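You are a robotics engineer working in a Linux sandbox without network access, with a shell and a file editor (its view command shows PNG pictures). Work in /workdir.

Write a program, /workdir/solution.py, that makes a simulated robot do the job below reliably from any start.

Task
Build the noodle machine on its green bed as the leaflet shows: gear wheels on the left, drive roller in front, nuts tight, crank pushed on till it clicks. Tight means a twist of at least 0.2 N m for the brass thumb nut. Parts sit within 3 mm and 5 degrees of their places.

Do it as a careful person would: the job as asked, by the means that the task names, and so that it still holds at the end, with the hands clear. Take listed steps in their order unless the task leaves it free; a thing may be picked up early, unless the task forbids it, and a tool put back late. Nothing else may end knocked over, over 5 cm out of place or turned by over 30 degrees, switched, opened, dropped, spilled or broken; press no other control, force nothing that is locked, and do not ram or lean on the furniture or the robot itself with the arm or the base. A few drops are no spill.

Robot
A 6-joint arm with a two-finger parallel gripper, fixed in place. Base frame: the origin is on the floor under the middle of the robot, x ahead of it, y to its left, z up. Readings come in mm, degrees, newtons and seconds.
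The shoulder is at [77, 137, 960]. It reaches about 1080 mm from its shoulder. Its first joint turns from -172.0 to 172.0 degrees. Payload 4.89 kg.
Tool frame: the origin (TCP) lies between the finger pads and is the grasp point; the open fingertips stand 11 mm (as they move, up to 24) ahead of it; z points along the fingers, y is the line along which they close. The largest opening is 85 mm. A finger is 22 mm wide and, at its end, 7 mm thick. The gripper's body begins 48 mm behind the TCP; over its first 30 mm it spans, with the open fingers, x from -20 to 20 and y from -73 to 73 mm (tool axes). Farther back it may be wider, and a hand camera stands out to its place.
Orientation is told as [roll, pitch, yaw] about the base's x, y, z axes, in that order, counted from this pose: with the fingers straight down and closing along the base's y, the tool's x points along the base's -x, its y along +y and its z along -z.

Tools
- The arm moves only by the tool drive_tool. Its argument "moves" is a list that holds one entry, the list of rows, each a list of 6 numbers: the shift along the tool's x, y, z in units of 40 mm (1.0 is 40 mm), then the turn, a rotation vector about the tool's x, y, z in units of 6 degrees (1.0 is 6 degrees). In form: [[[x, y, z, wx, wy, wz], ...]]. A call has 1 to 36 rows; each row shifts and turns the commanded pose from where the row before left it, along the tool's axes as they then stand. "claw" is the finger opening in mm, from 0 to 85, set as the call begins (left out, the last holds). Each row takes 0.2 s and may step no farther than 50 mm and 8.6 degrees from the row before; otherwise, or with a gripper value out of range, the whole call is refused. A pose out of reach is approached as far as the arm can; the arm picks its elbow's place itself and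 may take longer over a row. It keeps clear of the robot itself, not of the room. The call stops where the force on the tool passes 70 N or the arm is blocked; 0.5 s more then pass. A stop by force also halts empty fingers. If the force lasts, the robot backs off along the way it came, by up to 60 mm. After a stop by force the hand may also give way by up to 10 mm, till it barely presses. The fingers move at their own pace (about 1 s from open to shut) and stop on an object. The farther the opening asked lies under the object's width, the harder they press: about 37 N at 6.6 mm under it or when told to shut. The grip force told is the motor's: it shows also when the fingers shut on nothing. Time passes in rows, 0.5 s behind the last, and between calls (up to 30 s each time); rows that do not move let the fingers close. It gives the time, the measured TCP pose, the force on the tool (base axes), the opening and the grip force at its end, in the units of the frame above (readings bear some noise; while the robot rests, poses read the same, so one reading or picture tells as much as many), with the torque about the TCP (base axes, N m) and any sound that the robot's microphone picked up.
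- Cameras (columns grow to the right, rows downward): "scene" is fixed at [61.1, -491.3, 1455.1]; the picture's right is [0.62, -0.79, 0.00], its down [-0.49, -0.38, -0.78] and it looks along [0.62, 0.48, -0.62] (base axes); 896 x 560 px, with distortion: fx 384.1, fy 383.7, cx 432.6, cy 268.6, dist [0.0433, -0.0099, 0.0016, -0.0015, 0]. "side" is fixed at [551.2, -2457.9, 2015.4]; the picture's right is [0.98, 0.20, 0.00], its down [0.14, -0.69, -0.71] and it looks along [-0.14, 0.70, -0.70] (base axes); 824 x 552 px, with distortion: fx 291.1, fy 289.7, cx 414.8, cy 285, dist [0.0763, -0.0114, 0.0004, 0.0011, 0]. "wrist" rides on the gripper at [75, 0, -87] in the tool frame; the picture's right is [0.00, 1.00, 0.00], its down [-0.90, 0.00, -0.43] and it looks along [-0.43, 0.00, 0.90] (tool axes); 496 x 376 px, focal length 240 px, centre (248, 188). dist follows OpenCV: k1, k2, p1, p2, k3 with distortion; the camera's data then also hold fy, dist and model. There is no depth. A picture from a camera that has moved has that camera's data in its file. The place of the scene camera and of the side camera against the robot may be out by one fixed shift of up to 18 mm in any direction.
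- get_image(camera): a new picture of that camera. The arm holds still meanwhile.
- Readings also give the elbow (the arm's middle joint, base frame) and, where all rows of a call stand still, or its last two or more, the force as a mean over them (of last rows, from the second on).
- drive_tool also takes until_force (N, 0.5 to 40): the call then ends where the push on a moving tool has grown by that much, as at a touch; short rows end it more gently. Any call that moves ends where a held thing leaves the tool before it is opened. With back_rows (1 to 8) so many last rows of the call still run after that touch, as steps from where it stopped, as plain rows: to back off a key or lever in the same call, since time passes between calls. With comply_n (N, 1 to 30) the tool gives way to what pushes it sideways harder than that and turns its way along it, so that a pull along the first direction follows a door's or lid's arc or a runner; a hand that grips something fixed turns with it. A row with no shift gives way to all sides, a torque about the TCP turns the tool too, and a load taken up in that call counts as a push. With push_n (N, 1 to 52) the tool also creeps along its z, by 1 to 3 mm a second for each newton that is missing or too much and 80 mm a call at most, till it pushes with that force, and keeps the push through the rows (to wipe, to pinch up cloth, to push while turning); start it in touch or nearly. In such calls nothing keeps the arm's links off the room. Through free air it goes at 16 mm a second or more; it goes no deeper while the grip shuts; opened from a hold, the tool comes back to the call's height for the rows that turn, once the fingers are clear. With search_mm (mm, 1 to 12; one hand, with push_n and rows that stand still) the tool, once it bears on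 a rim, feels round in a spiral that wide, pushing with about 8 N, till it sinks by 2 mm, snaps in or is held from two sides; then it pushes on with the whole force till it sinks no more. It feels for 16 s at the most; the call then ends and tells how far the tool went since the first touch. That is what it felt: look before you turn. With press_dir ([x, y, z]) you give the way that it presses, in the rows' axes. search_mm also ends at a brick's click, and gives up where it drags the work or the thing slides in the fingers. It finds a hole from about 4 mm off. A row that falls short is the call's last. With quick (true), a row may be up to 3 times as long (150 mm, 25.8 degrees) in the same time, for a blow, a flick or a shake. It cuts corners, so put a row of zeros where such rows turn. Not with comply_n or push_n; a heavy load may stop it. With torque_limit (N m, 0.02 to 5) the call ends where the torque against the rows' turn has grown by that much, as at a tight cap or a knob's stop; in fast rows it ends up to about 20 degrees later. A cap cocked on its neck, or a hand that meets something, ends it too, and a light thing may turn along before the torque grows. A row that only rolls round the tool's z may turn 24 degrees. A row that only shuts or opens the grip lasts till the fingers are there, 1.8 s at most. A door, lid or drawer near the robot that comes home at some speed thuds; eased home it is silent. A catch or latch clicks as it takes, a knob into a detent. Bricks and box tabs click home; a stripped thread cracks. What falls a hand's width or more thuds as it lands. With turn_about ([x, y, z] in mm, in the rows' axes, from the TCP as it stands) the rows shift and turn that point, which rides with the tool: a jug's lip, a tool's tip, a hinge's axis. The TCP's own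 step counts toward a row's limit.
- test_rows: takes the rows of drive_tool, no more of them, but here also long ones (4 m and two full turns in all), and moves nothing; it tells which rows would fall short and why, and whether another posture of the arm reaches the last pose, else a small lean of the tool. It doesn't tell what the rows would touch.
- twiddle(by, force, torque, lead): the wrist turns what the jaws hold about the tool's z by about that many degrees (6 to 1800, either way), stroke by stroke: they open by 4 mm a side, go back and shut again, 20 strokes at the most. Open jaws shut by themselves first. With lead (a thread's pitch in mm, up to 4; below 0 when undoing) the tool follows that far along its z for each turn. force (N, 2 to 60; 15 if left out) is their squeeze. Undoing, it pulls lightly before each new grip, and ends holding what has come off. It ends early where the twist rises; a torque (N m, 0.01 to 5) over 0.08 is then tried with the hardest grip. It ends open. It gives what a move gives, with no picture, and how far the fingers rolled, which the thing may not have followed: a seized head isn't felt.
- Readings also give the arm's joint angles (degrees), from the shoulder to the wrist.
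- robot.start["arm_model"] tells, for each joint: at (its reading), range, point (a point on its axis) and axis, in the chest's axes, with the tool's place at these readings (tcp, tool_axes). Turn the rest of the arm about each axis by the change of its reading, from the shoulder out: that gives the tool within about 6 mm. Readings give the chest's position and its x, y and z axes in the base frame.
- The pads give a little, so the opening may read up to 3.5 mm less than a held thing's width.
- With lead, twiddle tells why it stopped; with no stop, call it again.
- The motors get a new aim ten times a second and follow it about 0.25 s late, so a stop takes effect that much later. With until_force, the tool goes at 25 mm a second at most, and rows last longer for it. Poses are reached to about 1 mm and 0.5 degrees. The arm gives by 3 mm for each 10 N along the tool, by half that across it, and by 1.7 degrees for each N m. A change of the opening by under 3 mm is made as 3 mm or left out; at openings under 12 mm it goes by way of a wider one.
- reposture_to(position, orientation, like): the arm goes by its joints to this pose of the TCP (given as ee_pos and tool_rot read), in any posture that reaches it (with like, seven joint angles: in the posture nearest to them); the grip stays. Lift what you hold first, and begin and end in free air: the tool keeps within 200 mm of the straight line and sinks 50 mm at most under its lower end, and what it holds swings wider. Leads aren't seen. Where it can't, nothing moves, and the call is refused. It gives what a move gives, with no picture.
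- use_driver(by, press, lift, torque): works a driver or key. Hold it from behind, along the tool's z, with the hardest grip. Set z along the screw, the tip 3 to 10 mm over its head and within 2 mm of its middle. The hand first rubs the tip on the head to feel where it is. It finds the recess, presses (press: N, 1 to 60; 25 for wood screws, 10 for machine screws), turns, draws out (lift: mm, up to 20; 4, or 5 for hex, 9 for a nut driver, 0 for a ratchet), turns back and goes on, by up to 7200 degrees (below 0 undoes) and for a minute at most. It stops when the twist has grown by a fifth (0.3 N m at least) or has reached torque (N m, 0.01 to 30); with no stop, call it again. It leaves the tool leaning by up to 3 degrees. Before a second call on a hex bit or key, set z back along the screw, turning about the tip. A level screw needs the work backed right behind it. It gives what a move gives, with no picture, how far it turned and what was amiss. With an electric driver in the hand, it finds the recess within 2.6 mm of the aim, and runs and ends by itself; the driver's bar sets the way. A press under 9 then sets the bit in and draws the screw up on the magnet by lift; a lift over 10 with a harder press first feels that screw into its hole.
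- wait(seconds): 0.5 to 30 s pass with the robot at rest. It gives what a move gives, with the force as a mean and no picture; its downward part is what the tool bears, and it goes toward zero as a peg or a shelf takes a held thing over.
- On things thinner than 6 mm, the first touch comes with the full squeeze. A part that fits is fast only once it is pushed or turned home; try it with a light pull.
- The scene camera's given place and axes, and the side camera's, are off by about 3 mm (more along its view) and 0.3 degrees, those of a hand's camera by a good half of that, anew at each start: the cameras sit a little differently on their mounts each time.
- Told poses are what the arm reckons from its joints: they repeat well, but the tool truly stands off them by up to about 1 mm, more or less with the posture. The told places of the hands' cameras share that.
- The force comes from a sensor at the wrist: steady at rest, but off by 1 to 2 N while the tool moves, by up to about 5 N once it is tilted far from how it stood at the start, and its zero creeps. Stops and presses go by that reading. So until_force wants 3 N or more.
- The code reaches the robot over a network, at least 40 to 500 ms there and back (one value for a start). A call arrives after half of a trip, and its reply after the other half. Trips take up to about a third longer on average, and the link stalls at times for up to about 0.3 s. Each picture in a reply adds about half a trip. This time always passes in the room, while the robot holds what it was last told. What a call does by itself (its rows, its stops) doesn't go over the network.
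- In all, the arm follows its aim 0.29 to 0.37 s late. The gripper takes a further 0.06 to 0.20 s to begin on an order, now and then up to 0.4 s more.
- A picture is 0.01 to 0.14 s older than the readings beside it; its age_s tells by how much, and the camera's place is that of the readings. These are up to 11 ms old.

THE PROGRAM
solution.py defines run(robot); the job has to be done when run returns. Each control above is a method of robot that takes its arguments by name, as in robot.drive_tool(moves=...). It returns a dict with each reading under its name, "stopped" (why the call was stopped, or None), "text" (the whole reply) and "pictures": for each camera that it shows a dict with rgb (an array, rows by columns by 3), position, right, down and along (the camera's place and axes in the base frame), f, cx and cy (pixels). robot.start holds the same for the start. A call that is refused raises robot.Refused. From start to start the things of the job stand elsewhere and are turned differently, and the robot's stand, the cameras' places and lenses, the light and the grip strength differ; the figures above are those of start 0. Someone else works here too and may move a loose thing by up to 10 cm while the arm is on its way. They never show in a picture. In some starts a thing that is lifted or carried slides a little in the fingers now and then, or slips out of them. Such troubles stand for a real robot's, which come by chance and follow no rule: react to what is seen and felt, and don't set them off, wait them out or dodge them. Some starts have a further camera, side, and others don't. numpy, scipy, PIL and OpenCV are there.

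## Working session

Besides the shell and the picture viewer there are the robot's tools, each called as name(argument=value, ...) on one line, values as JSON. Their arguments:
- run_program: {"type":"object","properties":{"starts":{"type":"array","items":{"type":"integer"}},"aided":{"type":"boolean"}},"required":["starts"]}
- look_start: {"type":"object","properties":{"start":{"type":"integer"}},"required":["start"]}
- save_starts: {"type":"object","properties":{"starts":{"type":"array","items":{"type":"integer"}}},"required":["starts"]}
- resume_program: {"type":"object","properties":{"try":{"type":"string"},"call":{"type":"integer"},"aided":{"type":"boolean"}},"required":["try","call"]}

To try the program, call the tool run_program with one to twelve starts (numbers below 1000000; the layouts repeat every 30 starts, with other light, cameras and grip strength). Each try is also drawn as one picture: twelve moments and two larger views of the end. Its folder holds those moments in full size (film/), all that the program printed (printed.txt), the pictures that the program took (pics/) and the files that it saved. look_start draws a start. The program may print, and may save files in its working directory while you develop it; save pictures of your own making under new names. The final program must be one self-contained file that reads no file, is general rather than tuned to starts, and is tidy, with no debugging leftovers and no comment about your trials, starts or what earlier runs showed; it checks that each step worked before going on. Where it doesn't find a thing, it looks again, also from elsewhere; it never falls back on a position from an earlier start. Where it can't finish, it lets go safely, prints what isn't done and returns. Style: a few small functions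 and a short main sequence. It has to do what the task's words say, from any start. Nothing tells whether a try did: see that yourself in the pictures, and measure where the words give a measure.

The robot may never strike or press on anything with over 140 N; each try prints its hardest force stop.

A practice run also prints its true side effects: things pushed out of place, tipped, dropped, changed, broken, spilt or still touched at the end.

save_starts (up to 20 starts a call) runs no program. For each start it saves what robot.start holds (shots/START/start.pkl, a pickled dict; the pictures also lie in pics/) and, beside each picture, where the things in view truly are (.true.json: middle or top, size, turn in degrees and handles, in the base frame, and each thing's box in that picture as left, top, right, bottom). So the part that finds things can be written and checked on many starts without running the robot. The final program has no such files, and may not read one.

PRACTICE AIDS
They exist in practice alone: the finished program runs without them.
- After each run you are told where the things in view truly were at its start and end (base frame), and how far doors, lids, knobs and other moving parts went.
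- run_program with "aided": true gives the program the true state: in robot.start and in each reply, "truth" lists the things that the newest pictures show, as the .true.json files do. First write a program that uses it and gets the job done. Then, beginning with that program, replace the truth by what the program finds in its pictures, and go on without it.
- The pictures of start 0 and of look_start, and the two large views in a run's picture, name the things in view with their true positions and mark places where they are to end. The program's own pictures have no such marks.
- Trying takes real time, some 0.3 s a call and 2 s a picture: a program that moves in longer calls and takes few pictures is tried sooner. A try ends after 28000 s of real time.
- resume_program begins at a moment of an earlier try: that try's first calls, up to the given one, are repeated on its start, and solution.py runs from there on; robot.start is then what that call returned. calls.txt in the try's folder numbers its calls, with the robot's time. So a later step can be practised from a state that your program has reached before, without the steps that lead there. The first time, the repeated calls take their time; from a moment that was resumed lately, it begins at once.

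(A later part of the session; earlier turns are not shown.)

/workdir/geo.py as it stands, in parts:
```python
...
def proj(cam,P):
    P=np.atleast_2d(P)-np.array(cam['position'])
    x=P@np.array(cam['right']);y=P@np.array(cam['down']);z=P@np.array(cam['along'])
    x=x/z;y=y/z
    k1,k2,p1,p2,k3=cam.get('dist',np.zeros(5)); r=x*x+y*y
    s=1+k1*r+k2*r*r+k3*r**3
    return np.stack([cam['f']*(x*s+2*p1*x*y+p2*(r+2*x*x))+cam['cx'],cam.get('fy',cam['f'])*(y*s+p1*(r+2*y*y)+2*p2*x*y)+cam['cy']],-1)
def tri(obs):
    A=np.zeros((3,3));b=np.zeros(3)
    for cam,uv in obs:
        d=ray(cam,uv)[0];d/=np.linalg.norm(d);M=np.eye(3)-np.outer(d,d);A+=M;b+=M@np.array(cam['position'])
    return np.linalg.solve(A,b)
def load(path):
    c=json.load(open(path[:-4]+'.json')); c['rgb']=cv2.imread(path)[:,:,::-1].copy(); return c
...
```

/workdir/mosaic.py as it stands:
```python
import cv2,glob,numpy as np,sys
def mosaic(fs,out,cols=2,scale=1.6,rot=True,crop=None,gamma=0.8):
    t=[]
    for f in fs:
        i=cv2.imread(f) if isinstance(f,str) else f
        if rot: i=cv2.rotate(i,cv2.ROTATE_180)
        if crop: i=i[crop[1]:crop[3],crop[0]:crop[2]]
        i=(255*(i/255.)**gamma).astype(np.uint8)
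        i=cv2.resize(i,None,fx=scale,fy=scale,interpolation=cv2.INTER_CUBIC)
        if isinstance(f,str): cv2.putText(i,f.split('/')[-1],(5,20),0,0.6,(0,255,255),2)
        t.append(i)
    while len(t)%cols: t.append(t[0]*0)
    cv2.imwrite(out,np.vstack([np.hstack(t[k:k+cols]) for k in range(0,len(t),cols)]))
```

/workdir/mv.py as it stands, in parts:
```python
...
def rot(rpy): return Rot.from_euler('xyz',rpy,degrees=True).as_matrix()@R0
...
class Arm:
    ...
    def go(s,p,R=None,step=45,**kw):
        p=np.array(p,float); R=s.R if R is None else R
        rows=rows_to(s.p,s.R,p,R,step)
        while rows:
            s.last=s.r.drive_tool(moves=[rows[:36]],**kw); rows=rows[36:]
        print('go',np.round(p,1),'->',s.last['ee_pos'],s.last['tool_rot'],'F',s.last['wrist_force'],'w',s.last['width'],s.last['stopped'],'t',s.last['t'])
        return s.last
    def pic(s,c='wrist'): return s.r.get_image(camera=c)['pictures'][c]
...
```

View /workdir/v/a.png

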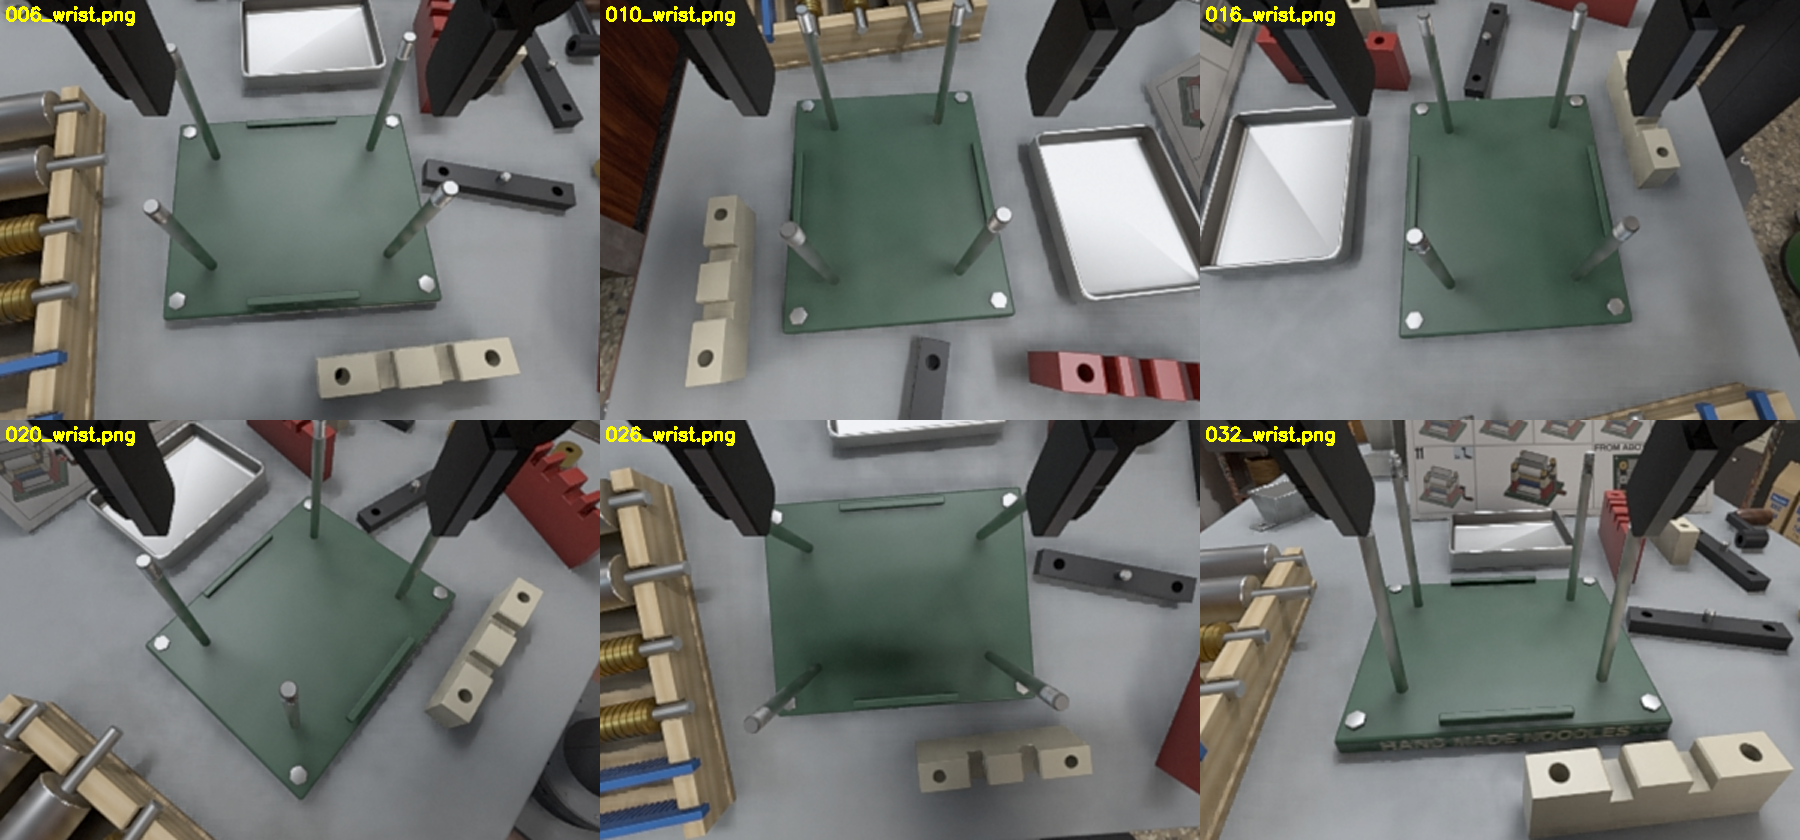

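View /workdir/v/b.png

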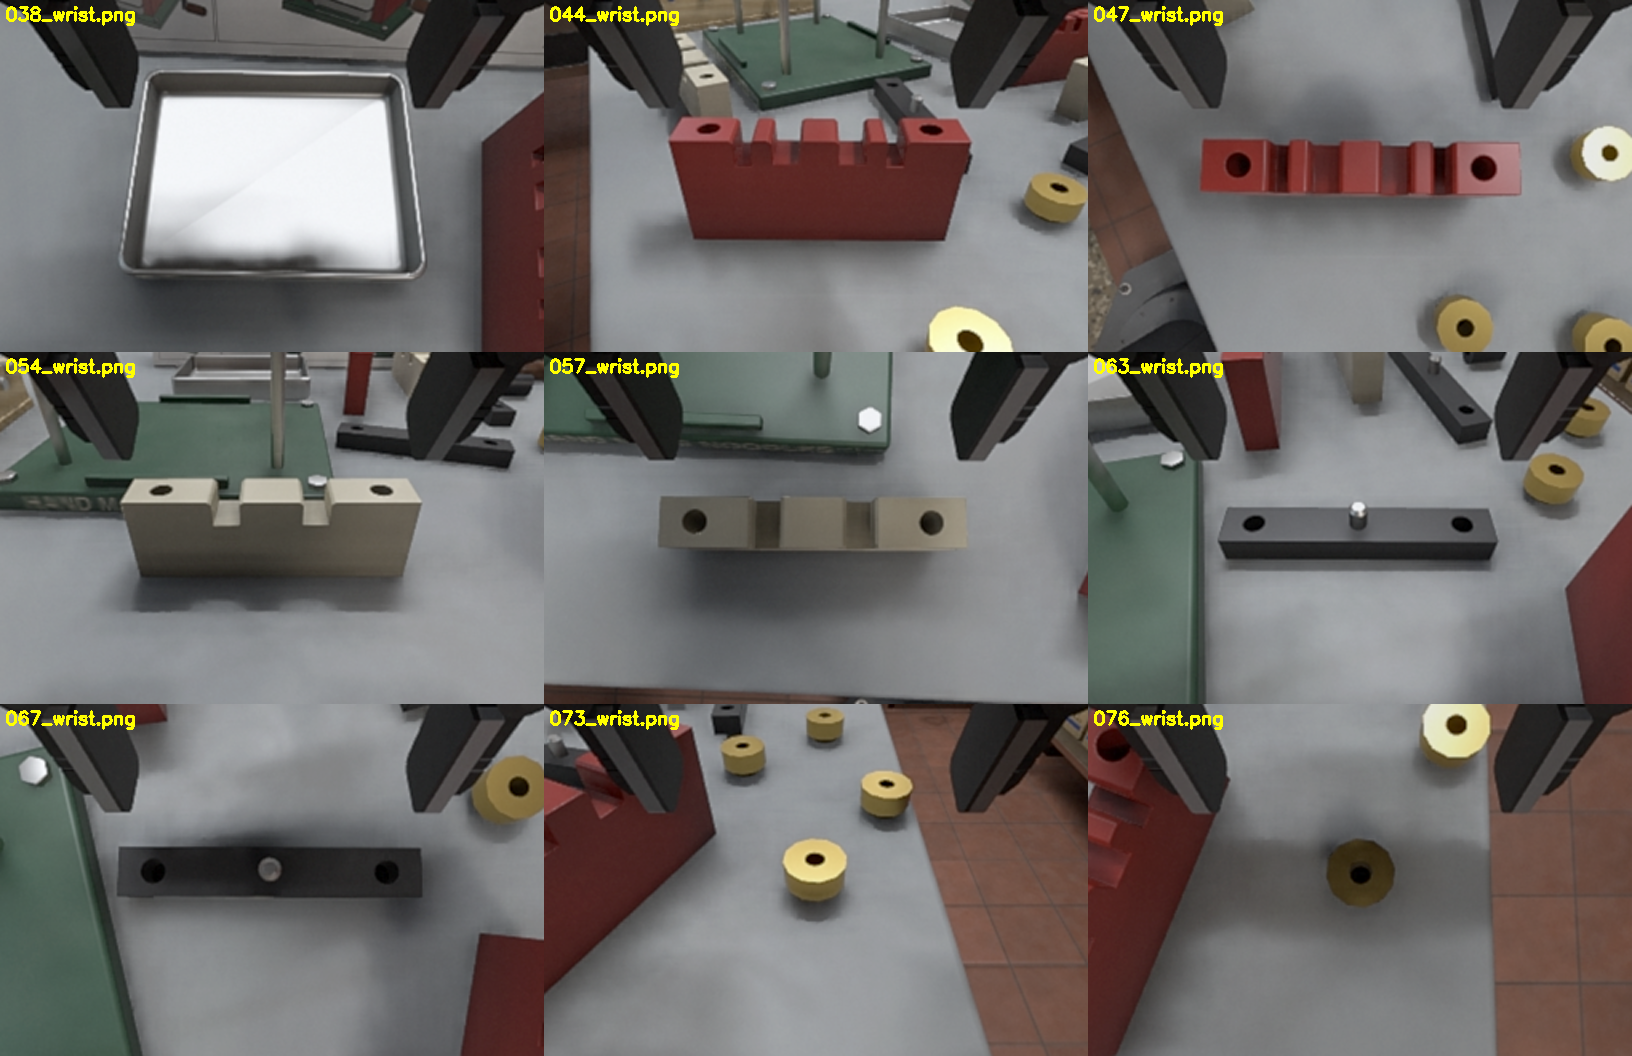

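View /workdir/v/c.png

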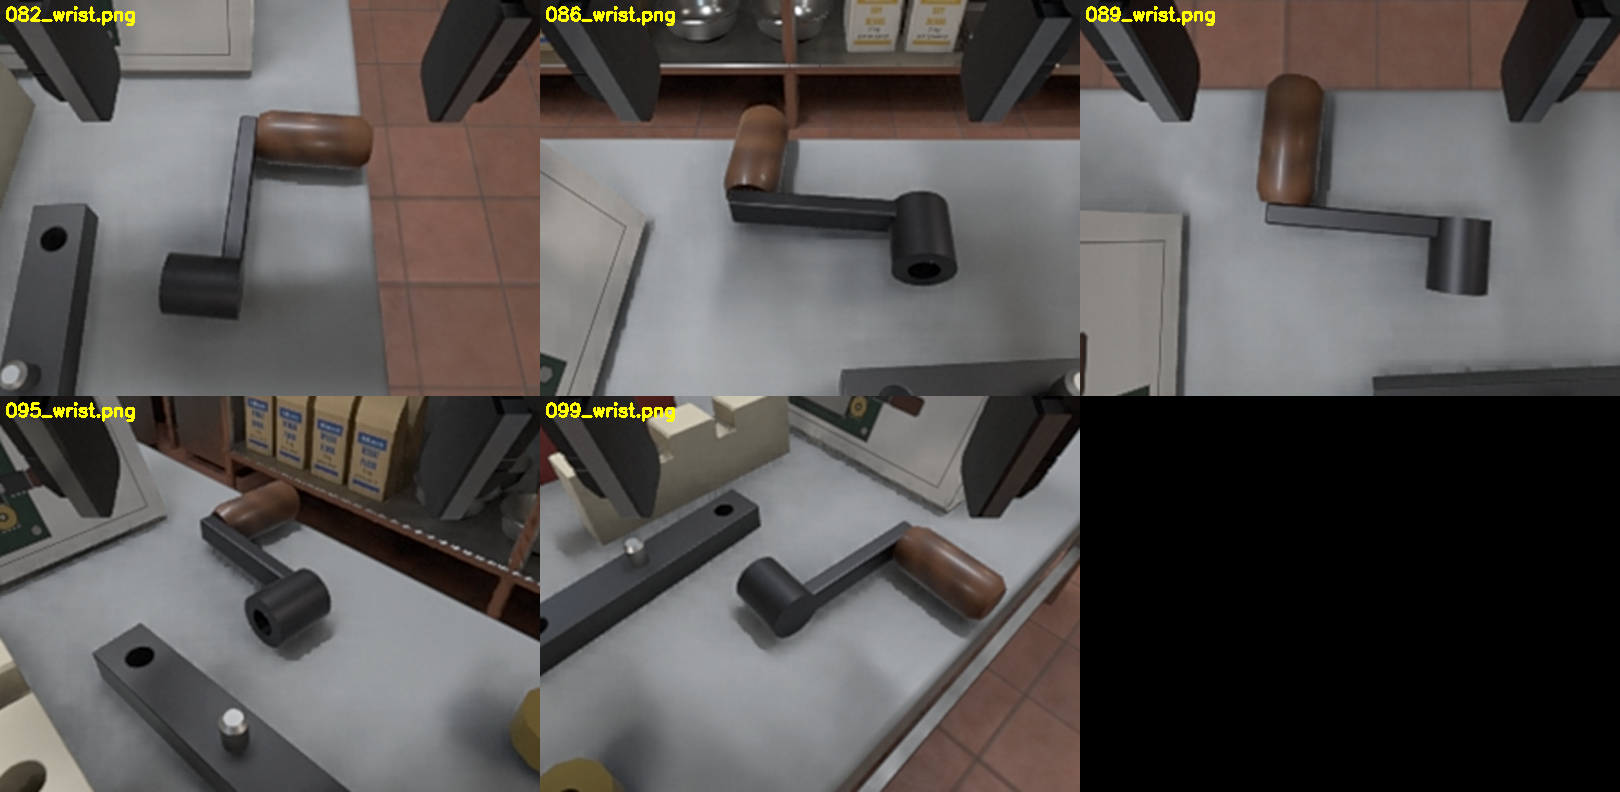

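View /workdir/v/d.png

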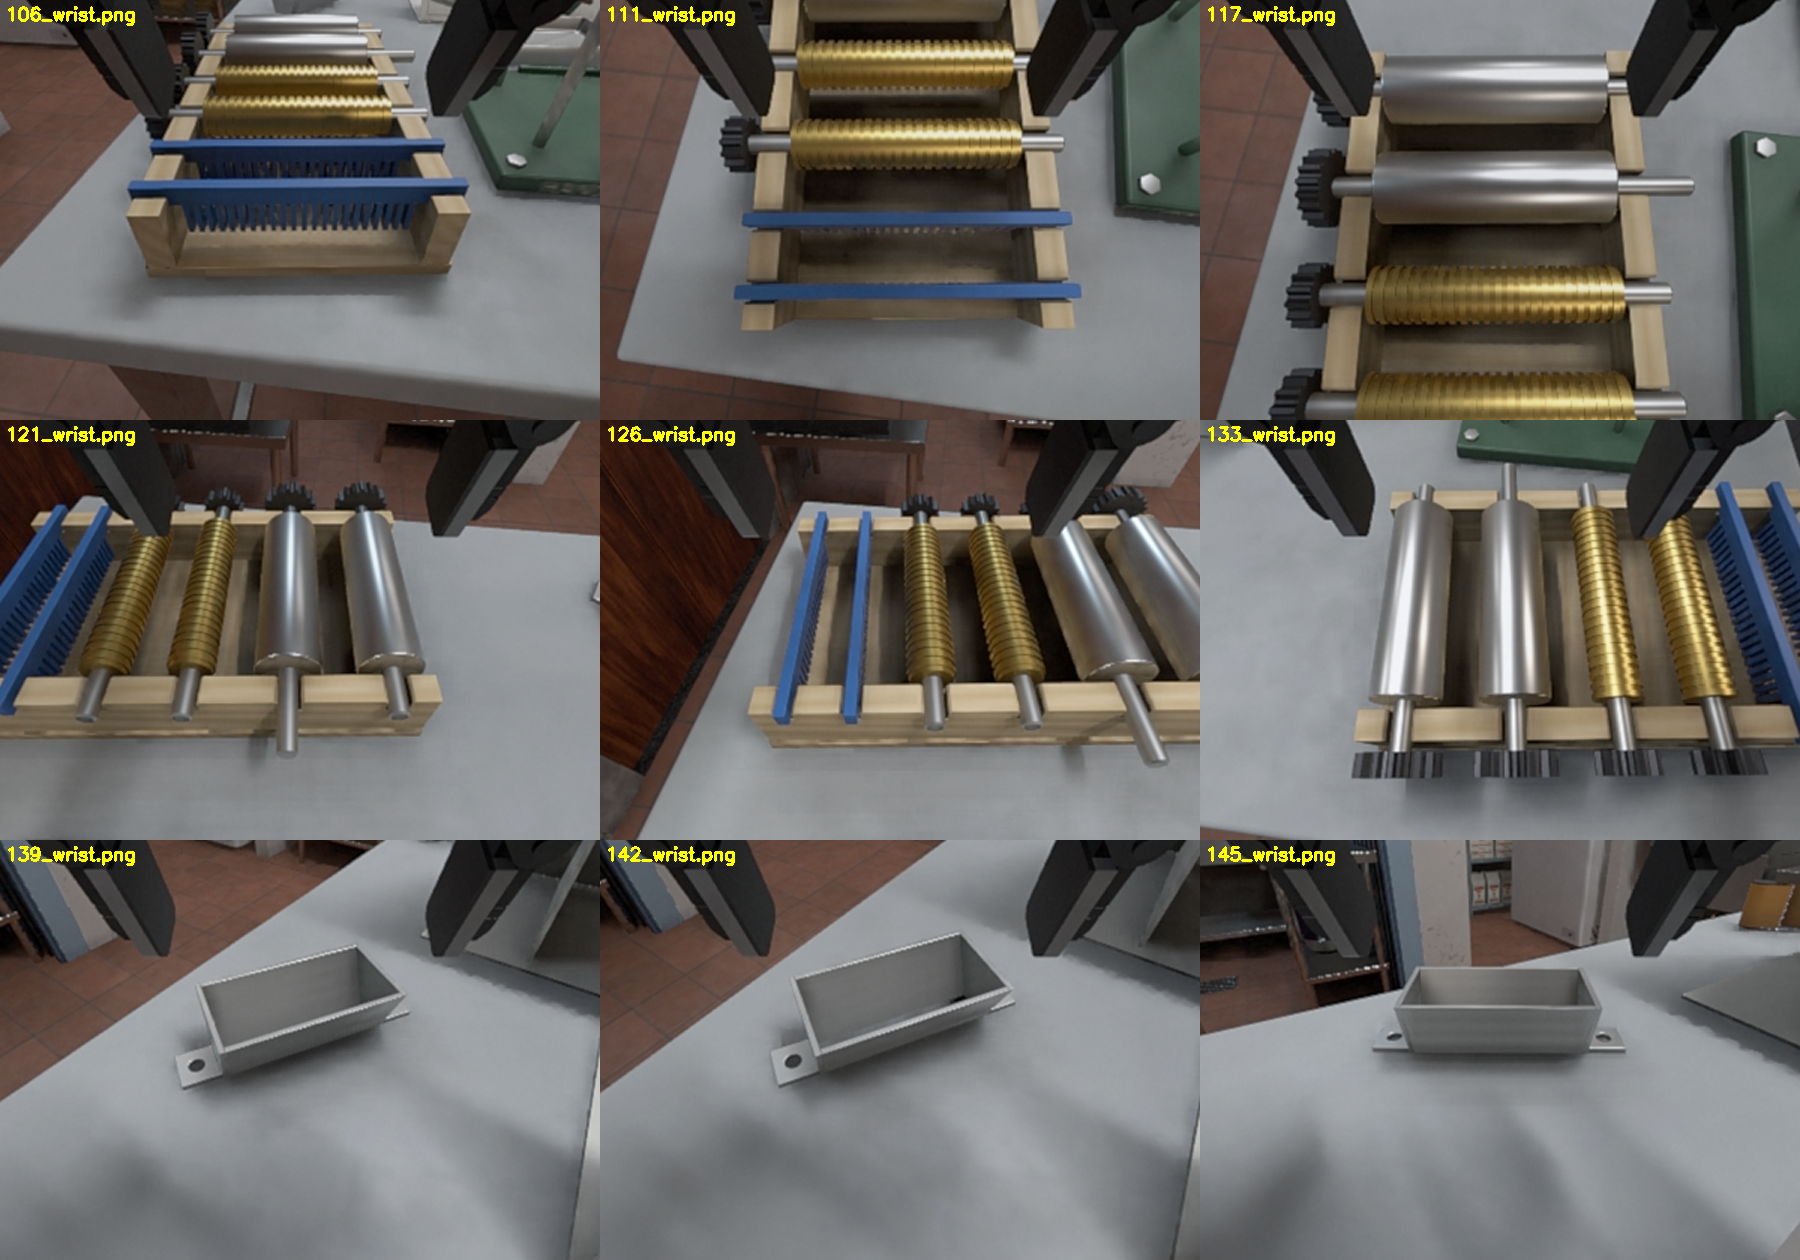

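```bash
cd /workdir; cat > solution.py <<'EOF'
import sys,os
sys.path.insert(0,'/workdir')
import mv
from mv import *
def run(robot):
    a=Arm(robot)
    def show(n,r): 
        a.last=r; print(n,r['t'],r['ee_pos'],r['tool_rot'],r['wrist_force'],r['width'],r['stopped'])
    a.go([600,-150,1000],rot([0,0,-45]))
    show('wait',robot.wait(seconds=1))
    show('zero',robot.drive_tool(moves=[[[0]*6]]))
    show('zero',robot.drive_tool(moves=[[[0]*6]*3]))
    for i in range(3): a.go([600,-150,1000],rot([0,0,-45]))
    a.go([600,-150,950],rot([0,0,-45]))
    for i in range(3): a.go([600,-150,950],rot([0,0,-45]))
    for i in range(4): show('0.2mm',robot.drive_tool(moves=[[[0,0,0.005,0,0,0]]]))
    for i in range(4): show('2mm',robot.drive_tool(moves=[[[0,0,0.05,0,0,0]]]))
    for i in range(4): show('20mm',robot.drive_tool(moves=[[[0,0,-0.5,0,0,0]]]))
    for i in range(2): show('20mm+z',robot.drive_tool(moves=[[[0,0,0.5,0,0,0],[0]*6,[0]*6]]))
    for i in range(2): show('20mm slow',robot.drive_tool(moves=[[[0,0,0.05,0,0,0]]*10]))
    show('uf',robot.drive_tool(moves=[[[0,0,0.05,0,0,0]]*10],until_force=5))
    show('uf',robot.drive_tool(moves=[[[0,0,-0.5,0,0,0]]],until_force=5))
    for w in (60,40,30,20,10,6,0,85):
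        show('claw',robot.drive_tool(moves=[[[0]*6]],claw=w)); a.pic()
    a.go([400,-250,1100],rot([0,0,-52]))
    a.go([290,-310,1160],rot([-25,0,-52])); a.pic('scene')
    a.go([290,-310,1160],rot([0,-25,38])); a.pic('scene')
    show('claw',robot.drive_tool(moves=[[[0]*6]],claw=20)); a.pic('scene')
    a.go([290,-310,1160],rot([25,0,128])); a.pic('scene')
    print(robot.test_rows(moves=[[[0,0,1,0,0,0],[20,0,0,0,0,0]]]))
EOF
```

```text
(no output)
```

run_program(starts=[0])

```text
start 0: the program ran to its end; ended at 62 s after 55 calls; force stops 0; side effects: none; picture: runs/007_start0/film.png
truly, at the start (base frame, mm): flour pan middle [772.0, -282.0, 751.0], turned -43.0 degrees; side cheek middle [430.0, -232.0, 768.0], turned 109.0 degrees; bearing block middle [530.0, -99.0, 760.0], turned 47.0 degrees; top bar middle [547.0, -263.0, 752.0], turned 30.0 degrees; side cheek middle [665.0, -341.0, 768.0], turned -53.0 degrees; bearing block middle [642.0, -411.0, 760.0], turned -47.0 degrees; top bar middle [571.0, -402.0, 752.0], turned -42.0 degrees; noodle comb middle [714.0, 117.0, 773.0], turned -128.0 degrees; noodle comb middle [740.0, 97.0, 773.0], turned -128.0 degrees; grooved roller middle [773.0, 77.0, 780.0], turned -38.0 degrees; grooved roller middle [809.0, 50.0, 780.0], turned -38.0 degrees; long drive roller middle [843.0, 12.0, 780.0], turned -38.0 degrees; short smooth roller middle [891.0, -13.0, 780.0], turned -38.0 degrees; dough hopper middle [1065.0, -174.0, 760.0], turned 104.0 degrees; brass thumb nut middle [379.0, -301.0, 748.0], turned -157.0 degrees; brass thumb nut middle [479.0, -341.0, 748.0], turned -160.0 degrees
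truly, at the end (base frame, mm): flour pan middle [772.0, -282.0, 751.0], turned -43.0 degrees; side cheek middle [430.0, -232.0, 768.0], turned 109.0 degrees; bearing block middle [530.0, -99.0, 760.0], turned 47.0 degrees; top bar middle [547.0, -263.0, 752.0], turned 30.0 degrees; side cheek middle [665.0, -341.0, 768.0], turned -53.0 degrees; bearing block middle [642.0, -411.0, 760.0], turned -47.0 degrees; top bar middle [571.0, -402.0, 752.0], turned -42.0 degrees; noodle comb middle [714.0, 117.0, 773.0], turned -128.0 degrees; noodle comb middle [740.0, 97.0, 773.0], turned -128.0 degrees; grooved roller middle [773.0, 77.0, 780.0], turned -38.0 degrees; grooved roller middle [809.0, 50.0, 780.0], turned -38.0 degrees; long drive roller middle [843.0, 12.0, 780.0], turned -38.0 degrees; short smooth roller middle [891.0, -13.0, 780.0], turned -38.0 degrees; dough hopper middle [1065.0, -174.0, 760.0], turned 104.0 degrees; brass thumb nut middle [379.0, -301.0, 748.0], turned -157.0 degrees; brass thumb nut middle [479.0, -341.0, 748.0], turned -160.0 degrees
 0.3] 85.3 None
2mm 19.6 [600.1, -150.0, 943.6] [0.0, -0.2, -45.3] [0.1, 0.1, 0.3] 85.3 None
2mm 20.6 [600.2, -150.0, 941.5] [0.0, -0.2, -45.3] [0.4, 0.1, 0.4] 85.3 None
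20mm 21.5 [600.4, -150.1, 961.8] [0.0, -0.3, -45.3] [-0.1, -0.1, 0.1] 85.3 None
20mm 22.5 [600.1, -150.1, 981.6] [0.0, -0.2, -45.3] [0.3, 0.0, -0.7] 85.3 None
20mm 23.4 [600.0, -150.1, 1002.0] [0.0, -0.3, -45.3] [0.0, 0.1, 0.1] 85.3 None
20mm 24.4 [600.2, -149.9, 1022.1] [0.0, -0.3, -45.3] [0.4, -0.2, -0.1] 85.3 None
20mm+z 25.8 [600.1, -149.8, 1002.1] [0.0, -0.2, -45.3] [0.0, -0.1, 0.1] 85.3 None
20mm+z 27.1 [600.1, -149.9, 981.8] [0.0, -0.2, -45.3] [0.6, -0.2, -0.1] 85.3 None
20mm slow 29.9 [600.4, -150.3, 961.3] [0.0, -0.2, -45.3] [0.3, -0.4, 0.6] 85.3 None
20mm slow 32.6 [600.6, -150.3, 941.8] [0.0, -0.2, -45.3] [0.2, 0.0, 0.1] 85.3 None
uf 35.4 [600.6, -150.5, 922.3] [0.0, -0.2, -45.3] [0.0, -0.5, 0.1] 85.3 None
uf 36.9 [600.3, -149.8, 942.2] [0.0, -0.2, -45.3] [0.2, -0.2, -0.1] 85.3 None
claw 38.3 [600.3, -149.8, 942.2] [0.0, -0.2, -45.3] [0.1, -0.5, -0.4] 60.3 None
claw 39.8 [600.3, -149.8, 942.2] [0.0, -0.2, -45.3] [0.3, -0.5, -0.3] 40.3 None
claw 41.1 [600.3, -149.8, 942.2] [0.0, -0.2, -45.3] [0.2, -0.3, -0.2] 30.4 None
claw 42.4 [600.3, -149.8, 942.2] [0.0, -0.2, -45.3] [0.8, -0.4, -0.2] 20.3 None
claw 43.8 [600.3, -149.8, 942.2] [0.0, -0.2, -45.3] [0.3, -0.2, -0.6] 10.4 None
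claw 45.5 [600.3, -149.8, 942.2] [0.0, -0.2, -45.3] [0.2, -0.2, -0.3] 5.7 None
claw 46.8 [600.3, -149.8, 942.2] [0.0, -0.2, -45.3] [0.4, -0.3, -0.5] 0.0 None
claw 49.1 [600.3, -149.8, 942.2] [0.0, -0.2, -45.3] [0.6, -0.5, -0.6] 84.8 None
go [ 400. -250. 1100.] -> [400.3, -250.0, 1100.8] [0.2, 0.0, -51.8] F [0.3, -0.8, 0.7] w 84.8 None t 51.4
go [ 290. -310. 1160.] -> [290.5, -309.5, 1160.9] [-25.3, 0.2, -52.2] F [1.8, -1.0, 0.7] w 84.8 None t 53.1
go [ 290. -310. 1160.] -> [289.5, -310.0, 1159.1] [-0.2, -24.9, 38.0] F [-1.3, 0.5, -0.6] w 84.8 None t 56.6
claw 58.5 [289.5, -310.0, 1159.1] [-0.1, -24.9, 37.9] [-1.2, 1.1, -0.3] 19.5 None
go [ 290. -310. 1160.] -> [291.0, -308.9, 1160.1] [19.7, -0.6, 114.5] F [1.2, -1.4, 0.4] w 19.5 None t 61.9
{'stopped': None, 'text': 'would fall short: row 1, 2 (row 1: joint 6 at its end (1 is at the shoulder); short by 21.0 mm and 1.0 degrees; no clear posture reaches the last pose from here)', 'would fall short': 'row 1, 2 (row 1: joint 6 at its end (1 is at the shoulder); short by 21.0 mm and 1.0 degrees; no clear posture reaches the last pose from here)', 'pictures': {}}
```

```bash
cd /workdir; d=$(ls -d runs/* | tail -1); cat $d/printed.txt; python3 -c "
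from mosaic import *
fs=sorted(glob.glob('$d/pics/*_scene.png'))[1:]
mosaic(fs,'v/a.png',4,1.3,rot=False,crop=(270,0,600,460),gamma=0.6)
fs=sorted(glob.glob('$d/pics/*_wrist.png'))[1:]
mosaic(fs,'v/b.png',4,0.85,gamma=0.7)
"
```

```text
go [ 600. -150. 1000.] -> [600.2, -150.6, 1000.0] [0.1, 0.1, -44.8] F [0.4, -0.4, 0.1] w 85.3 None t 2.2
wait 3.8 [600.1, -150.0, 1000.7] [0.0, -0.1, -44.7] [0.2, 0.1, -0.2] 85.3 None
zero 4.7 [600.1, -150.0, 1000.6] [0.0, -0.1, -44.7] [0.5, -0.1, -0.1] 85.3 None
zero 6.1 [600.1, -150.0, 1000.6] [0.0, -0.1, -44.7] [0.1, -0.2, -0.2] 85.3 None
go [ 600. -150. 1000.] -> [600.0, -149.9, 999.5] [0.0, 0.0, -45.2] F [0.1, -0.2, -0.3] w 85.3 None t 7.0
go [ 600. -150. 1000.] -> [600.0, -149.9, 999.5] [0.0, -0.1, -45.2] F [0.2, -0.3, 0.0] w 85.3 None t 8.0
go [ 600. -150. 1000.] -> [600.2, -149.7, 1000.6] [0.1, 0.4, -44.7] F [0.1, 0.1, -0.3] w 85.3 None t 8.9
go [ 600. -150.  950.] -> [600.1, -151.4, 949.8] [0.0, -0.2, -45.3] F [0.2, -0.5, 0.0] w 85.3 None t 10.1
go [ 600. -150.  950.] -> [599.4, -149.2, 949.7] [0.0, -0.2, -44.8] F [0.3, -0.4, 0.2] w 85.3 None t 11.0
go [ 600. -150.  950.] -> [600.2, -149.9, 949.6] [0.1, 0.3, -44.8] F [0.1, -0.4, 0.2] w 85.3 None t 12.0
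go [ 600. -150.  950.] -> [600.4, -150.1, 950.7] [0.0, -0.3, -45.3] F [0.3, -0.6, 0.4] w 85.3 None t 12.9
0.2mm 13.9 [600.3, -150.1, 950.7] [0.0, -0.2, -45.3] [0.6, -0.3, 0.3] 85.3 None
0.2mm 14.9 [600.3, -150.1, 950.6] [0.0, -0.2, -45.3] [0.1, -0.2, 0.5] 85.3 None
0.2mm 15.8 [600.1, -149.7, 950.0] [0.0, -0.2, -45.3] [-0.1, -0.4, 0.1] 85.3 None
0.2mm 16.8 [600.1, -149.7, 950.0] [0.0, -0.2, -45.3] [0.0, -0.5, 0.7] 85.3 None
2mm 17.7 [599.9, -149.9, 947.8] [0.0, -0.2, -45.3] [0.0, -0.3, 0.3] 85.3 None
2mm 18.7 [600.2, -149.8, 945.6] [0.0, -0.2, -45.3] [0.4, 0.1, 0.3] 85.3 None
2mm 19.6 [600.1, -150.0, 943.6] [0.0, -0.2, -45.3] [0.1, 0.1, 0.3] 85.3 None
2mm 20.6 [600.2, -150.0, 941.5] [0.0, -0.2, -45.3] [0.4, 0.1, 0.4] 85.3 None
20mm 21.5 [600.4, -150.1, 961.8] [0.0, -0.3, -45.3] [-0.1, -0.1, 0.1] 85.3 None
20mm 22.5 [600.1, -150.1, 981.6] [0.0, -0.2, -45.3] [0.3, 0.0, -0.7] 85.3 None
20mm 23.4 [600.0, -150.1, 1002.0] [0.0, -0.3, -45.3] [0.0, 0.1, 0.1] 85.3 None
20mm 24.4 [600.2, -149.9, 1022.1] [0.0, -0.3, -45.3] [0.4, -0.2, -0.1] 85.3 None
20mm+z 25.8 [600.1, -149.8, 1002.1] [0.0, -0.2, -45.3] [0.0, -0.1, 0.1] 85.3 None
20mm+z 27.1 [600.1, -149.9, 981.8] [0.0, -0.2, -45.3] [0.6, -0.2, -0.1] 85.3 None
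20mm slow 29.9 [600.4, -150.3, 961.3] [0.0, -0.2, -45.3] [0.3, -0.4, 0.6] 85.3 None
20mm slow 32.6 [600.6, -150.3, 941.8] [0.0, -0.2, -45.3] [0.2, 0.0, 0.1] 85.3 None
uf 35.4 [600.6, -150.5, 922.3] [0.0, -0.2, -45.3] [0.0, -0.5, 0.1] 85.3 None
uf 36.9 [600.3, -149.8, 942.2] [0.0, -0.2, -45.3] [0.2, -0.2, -0.1] 85.3 None
claw 38.3 [600.3, -149.8, 942.2] [0.0, -0.2, -45.3] [0.1, -0.5, -0.4] 60.3 None
claw 39.8 [600.3, -149.8, 942.2] [0.0, -0.2, -45.3] [0.3, -0.5, -0.3] 40.3 None
claw 41.1 [600.3, -149.8, 942.2] [0.0, -0.2, -45.3] [0.2, -0.3, -0.2] 30.4 None
claw 42.4 [600.3, -149.8, 942.2] [0.0, -0.2, -45.3] [0.8, -0.4, -0.2] 20.3 None
claw 43.8 [600.3, -149.8, 942.2] [0.0, -0.2, -45.3] [0.3, -0.2, -0.6] 10.4 None
claw 45.5 [600.3, -149.8, 942.2] [0.0, -0.2, -45.3] [0.2, -0.2, -0.3] 5.7 None
claw 46.8 [600.3, -149.8, 942.2] [0.0, -0.2, -45.3] [0.4, -0.3, -0.5] 0.0 None
claw 49.1 [600.3, -149.8, 942.2] [0.0, -0.2, -45.3] [0.6, -0.5, -0.6] 84.8 None
go [ 400. -250. 1100.] -> [400.3, -250.0, 1100.8] [0.2, 0.0, -51.8] F [0.3, -0.8, 0.7] w 84.8 None t 51.4
go [ 290. -310. 1160.] -> [290.5, -309.5, 1160.9] [-25.3, 0.2, -52.2] F [1.8, -1.0, 0.7] w 84.8 None t 53.1
go [ 290. -310. 1160.] -> [289.5, -310.0, 1159.1] [-0.2, -24.9, 38.0] F [-1.3, 0.5, -0.6] w 84.8 None t 56.6
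claw 58.5 [289.5, -310.0, 1159.1] [-0.1, -24.9, 37.9] [-1.2, 1.1, -0.3] 19.5 None
go [ 290. -310. 1160.] -> [291.0, -308.9, 1160.1] [19.7, -0.6, 114.5] F [1.2, -1.4, 0.4] w 19.5 None t 61.9
{'stopped': None, 'text': 'would fall short: row 1, 2 (row 1: joint 6 at its end (1 is at the shoulder); short by 21.0 mm and 1.0 degrees; no clear posture reaches the last pose from here)', 'would fall short': 'row 1, 2 (row 1: joint 6 at its end (1 is at the shoulder); short by 21.0 mm and 1.0 degrees; no clear posture reaches the last pose from here)', 'pictures': {}}
```

View /workdir/v/a.png

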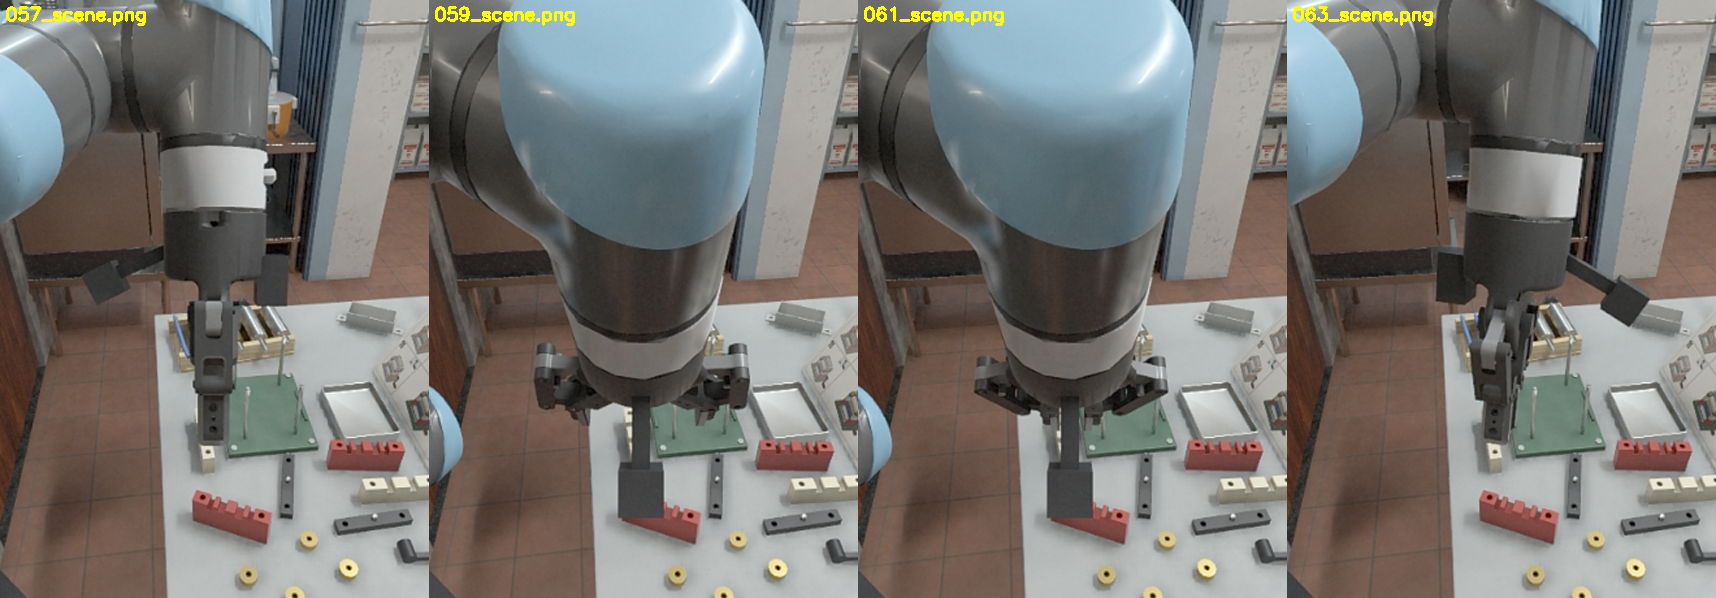

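View /workdir/v/b.png

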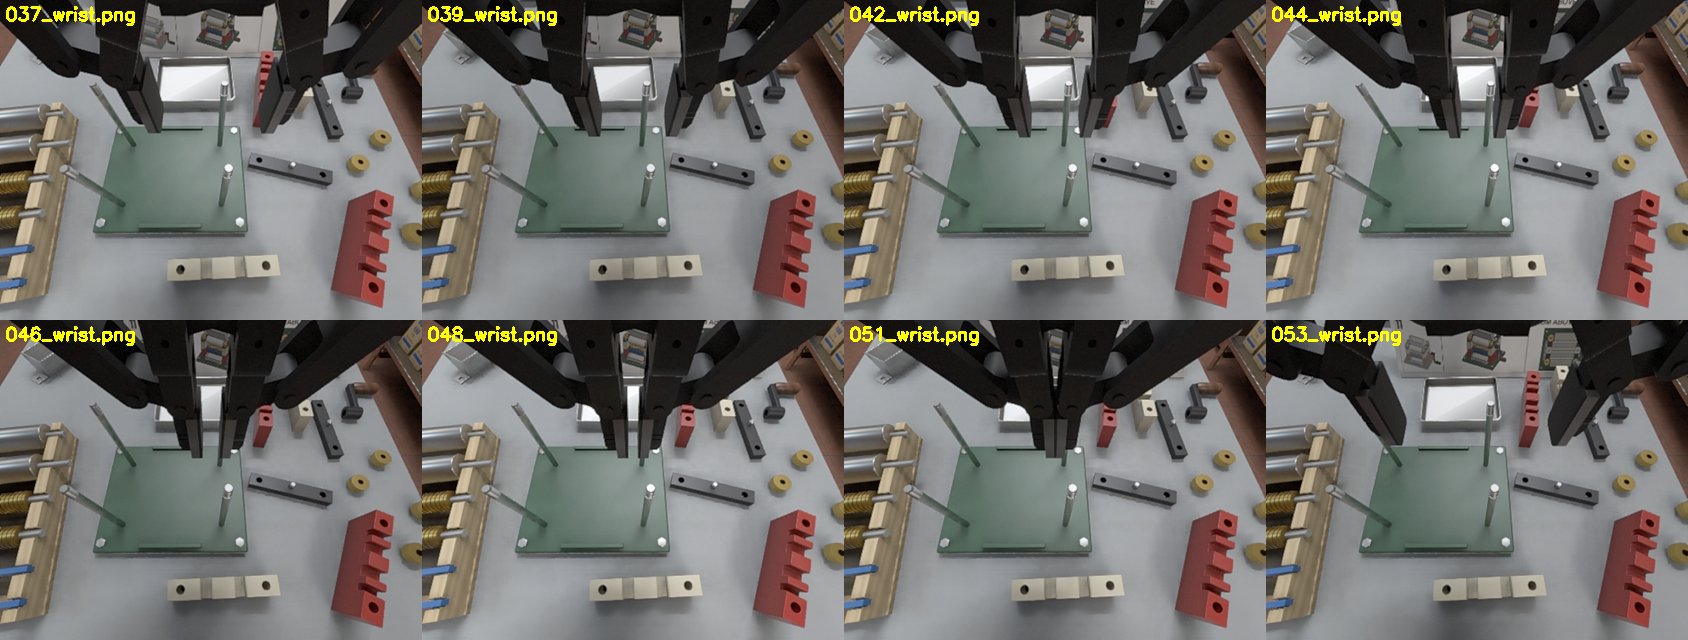

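```bash
cd /workdir; cat > rect.py <<'EOF'
from geo import *
import glob
def rectify(cam,o,ex,ey,w,h,s=4,grid=10,gamma=0.75):
    o,ex,ey=map(np.array,(o,ex,ey))
    a,b=np.meshgrid(np.arange(-w,w,1/s),np.arange(h,-h,-1/s))
    P=o+a[...,None]*ex+b[...,None]*ey
    uv=(proj(cam,P.reshape(-1,3))-0.5).reshape(a.shape+(2,)).astype(np.float32)
    im=cv2.remap(cam['rgb'][:,:,::-1],uv[...,0],uv[...,1],cv2.INTER_CUBIC)
    im=(255*(im/255.)**gamma).astype(np.uint8).copy()
    for x in range(-int(w//grid)*grid,int(w)+1,grid):
        X=int((x+w)*s); cv2.line(im,(X,0),(X,6),(0,255,255)); 
        if x%(2*grid)==0: cv2.putText(im,str(x),(X-10,18),0,0.35,(0,255,255))
        for y in range(-int(h//grid)*grid,int(h)+1,grid):
            Y=int((h-y)*s); cv2.circle(im,(X,Y),1,(0,255,255),-1)
            if x==0 and y%(2*grid)==0: cv2.putText(im,str(y),(0,Y+4),0,0.35,(0,255,255))
    return im
def ax(yaw): a=np.radians(yaw); return np.array([np.cos(a),np.sin(a),0]),np.array([-np.sin(a),np.cos(a),0])
def pad(ims,cols):
    H=max(i.shape[0] for i in ims);W=max(i.shape[1] for i in ims)
    ims=[np.pad(i,((0,H-i.shape[0]),(0,W-i.shape[1]),(0,0))) for i in ims]
    while len(ims)%cols: ims.append(ims[0]*0)
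    return np.vstack([np.hstack(ims[k:k+cols]) for k in range(0,len(ims),cols)])
P=lambda n,r='006_start0': load(f'/workdir/runs/{r}/pics/{n:03d}_wrist.png')
Z=np.array([0,0,1.])
EOF
python3 -c "
from rect import *
ims=[]
ex,ey=ax(-71); o=np.array([430,-232,770.])
ims.append(rectify(P(44),o-10*ey,ex,Z,70,35,5)); ims.append(rectify(P(47),o+25*Z,ex,ey,70,35,5))
ex,ey=ax(-133); o=np.array([530,-99,770.])
ims.append(rectify(P(54),o-10*ey,ex,Z,70,35,5)); ims.append(rectify(P(57),o+10*Z,ex,ey,70,35,5))
ex,ey=ax(-150); o=np.array([547,-263,740.])
ims.append(rectify(P(63),o-10*ey,ex,Z,70,35,5)); ims.append(rectify(P(67),o+12*Z,ex,ey,70,35,5))
cv2.imwrite('v/a.png',pad(ims,2))
# bed triangulation
def px(x,y,k):
    x-=600*(k%3); y-=420*(k//3); return (496-(x/1.5+48),376-(y/1.5+70))
c=[P(n) for n in (6,10,16,20,26,32)]
print('post FL',tri([(c[0],px(151,207,0)),(c[3],px(143,563,3)),(c[4],px(751,723,4))]))
print('post FR',tri([(c[0],px(451,188,0)),(c[3],px(288,690,3)),(c[4],px(1061,703,4)),(c[1],px(789,231,1))]))
print('post BR',tri([(c[0],px(410,37,0)),(c[1],px(1004,215,1))]))
print('bolt FL',tri([(c[0],px(177,300,0)),(c[3],px(162,642,3)),(c[5],px(1355,719,5))]))
print('bolt FR',tri([(c[0],px(426,283,0)),(c[3],px(298,775,3)),(c[5],px(1650,701,5)),(c[1],px(797,316,1))]))
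print('bolt BR',tri([(c[0],px(393,121,0)),(c[3],px(440,592,3)),(c[1],px(999,300,1))]))
print('bolt BL',tri([(c[0],px(190,132,0)),(c[2],px(1414,319,2)),(c[1],px(962,97,1))]))
"
```

```text
post FL [680.6714823  -74.51906225 924.71649533]
post FR [ 609.12143444 -125.42260298  883.6114207 ]
post BR [ 647.67838461 -215.9281042   879.42928691]
bolt FL [686.69795466 -48.56697997 811.02833428]
bolt FR [ 583.28132334 -105.87332363  809.43054584]
bolt BR [ 611.70750211 -177.91570987  850.91467949]
bolt BL [ 772.88951383 -124.68249846  762.15846541]
```

View /workdir/v/a.png

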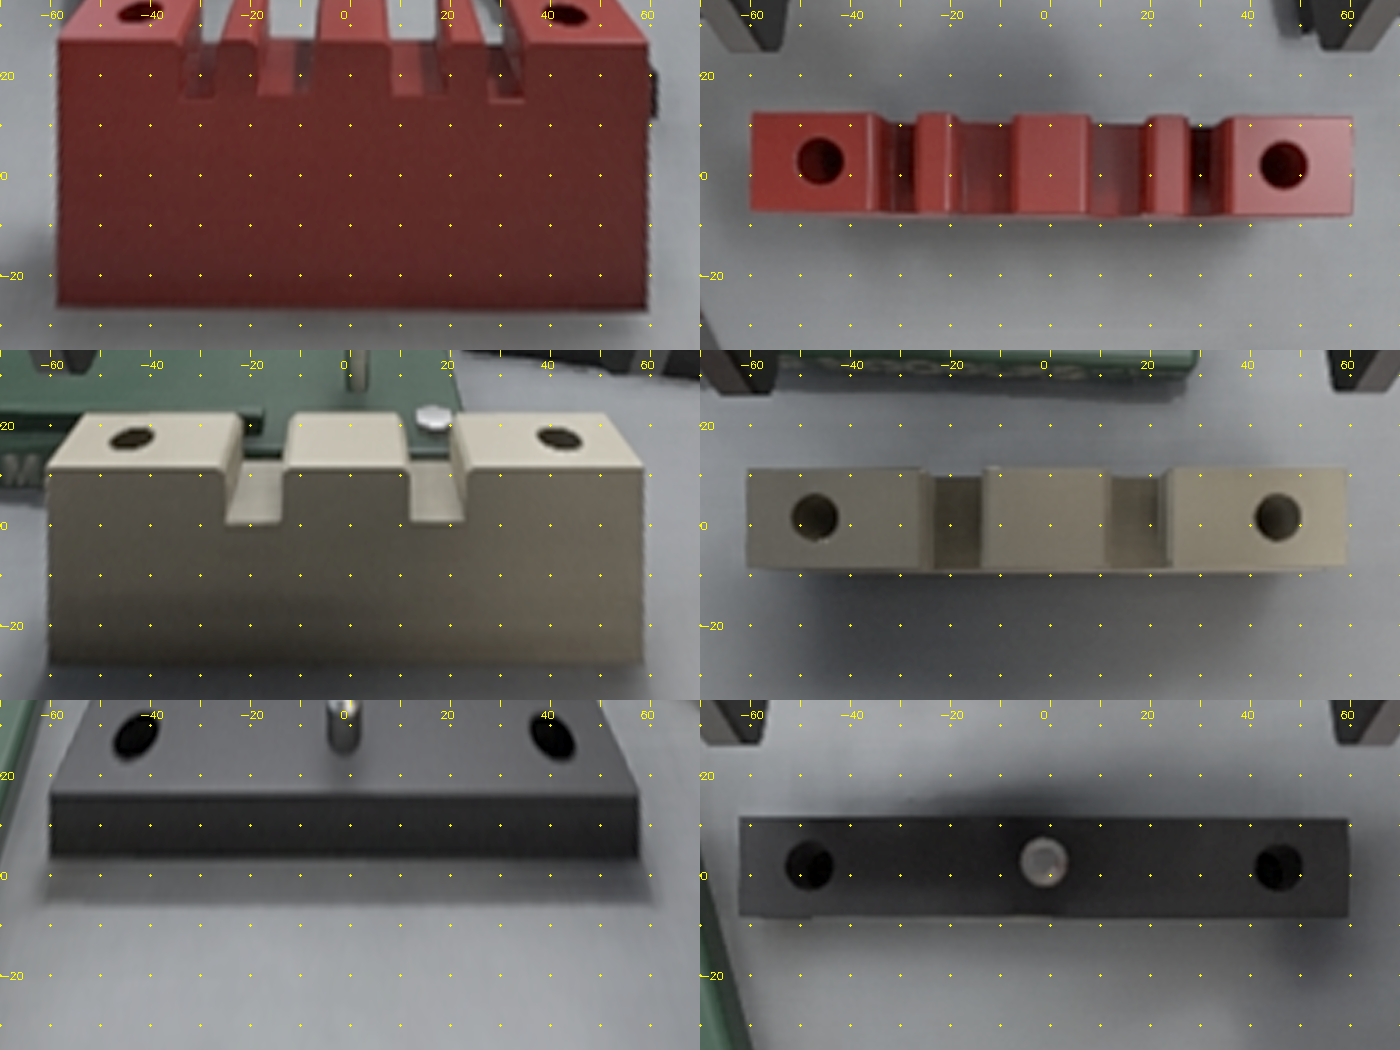

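```bash
cd /workdir; python3 -c "
from rect import *
ims=[]
ex,ey=ax(-135); o=np.array([664,-143,752.])
for n in (6,10): ims.append(rectify(P(n),o,ex,ey,120,110,2.5))
ims.append(rectify(P(32),o-46*ey+60*Z,ex,Z,120,110,2.5))
ex,ey=ax(47); o=np.array([772,-282,762.])
ims.append(rectify(P(38),o,-ex,-ey,100,90,3))
ex,ey=ax(-128); 
ims.append(rectify(P(117),np.array([843,12,780.]),ex,ey,100,90,3))
ims.append(rectify(P(106),np.array([714,117,773.])-3*ey,ex,Z,100,90,3))
cv2.imwrite('v/a.png',pad(ims,3))
ims=[]
ex,ey=ax(-50); o=np.array([565,-505,752.])
ims.append(rectify(P(89),o,ex,ey,60,60,5))
ims.append(rectify(P(82),o,ex,ey,60,60,5))
ex,ey=ax(-128); 
ims.append(rectify(P(111),np.array([740,97,780.]),ex,ey,100,100,3))
ex,ey=ax(-76); o=np.array([1065,-174,780.])
ims.append(rectify(P(142),o,ex,ey,90,50,3.3))
ims.append(rectify(P(142),o-38*Z,ex,ey,90,50,3.3))
ims.append(rectify(P(76),np.array([379,-301,756.]),ex,ey,25,25,6.5))
cv2.imwrite('v/b.png',pad(ims,3)[:940])
"
```

```text
(no output)
```

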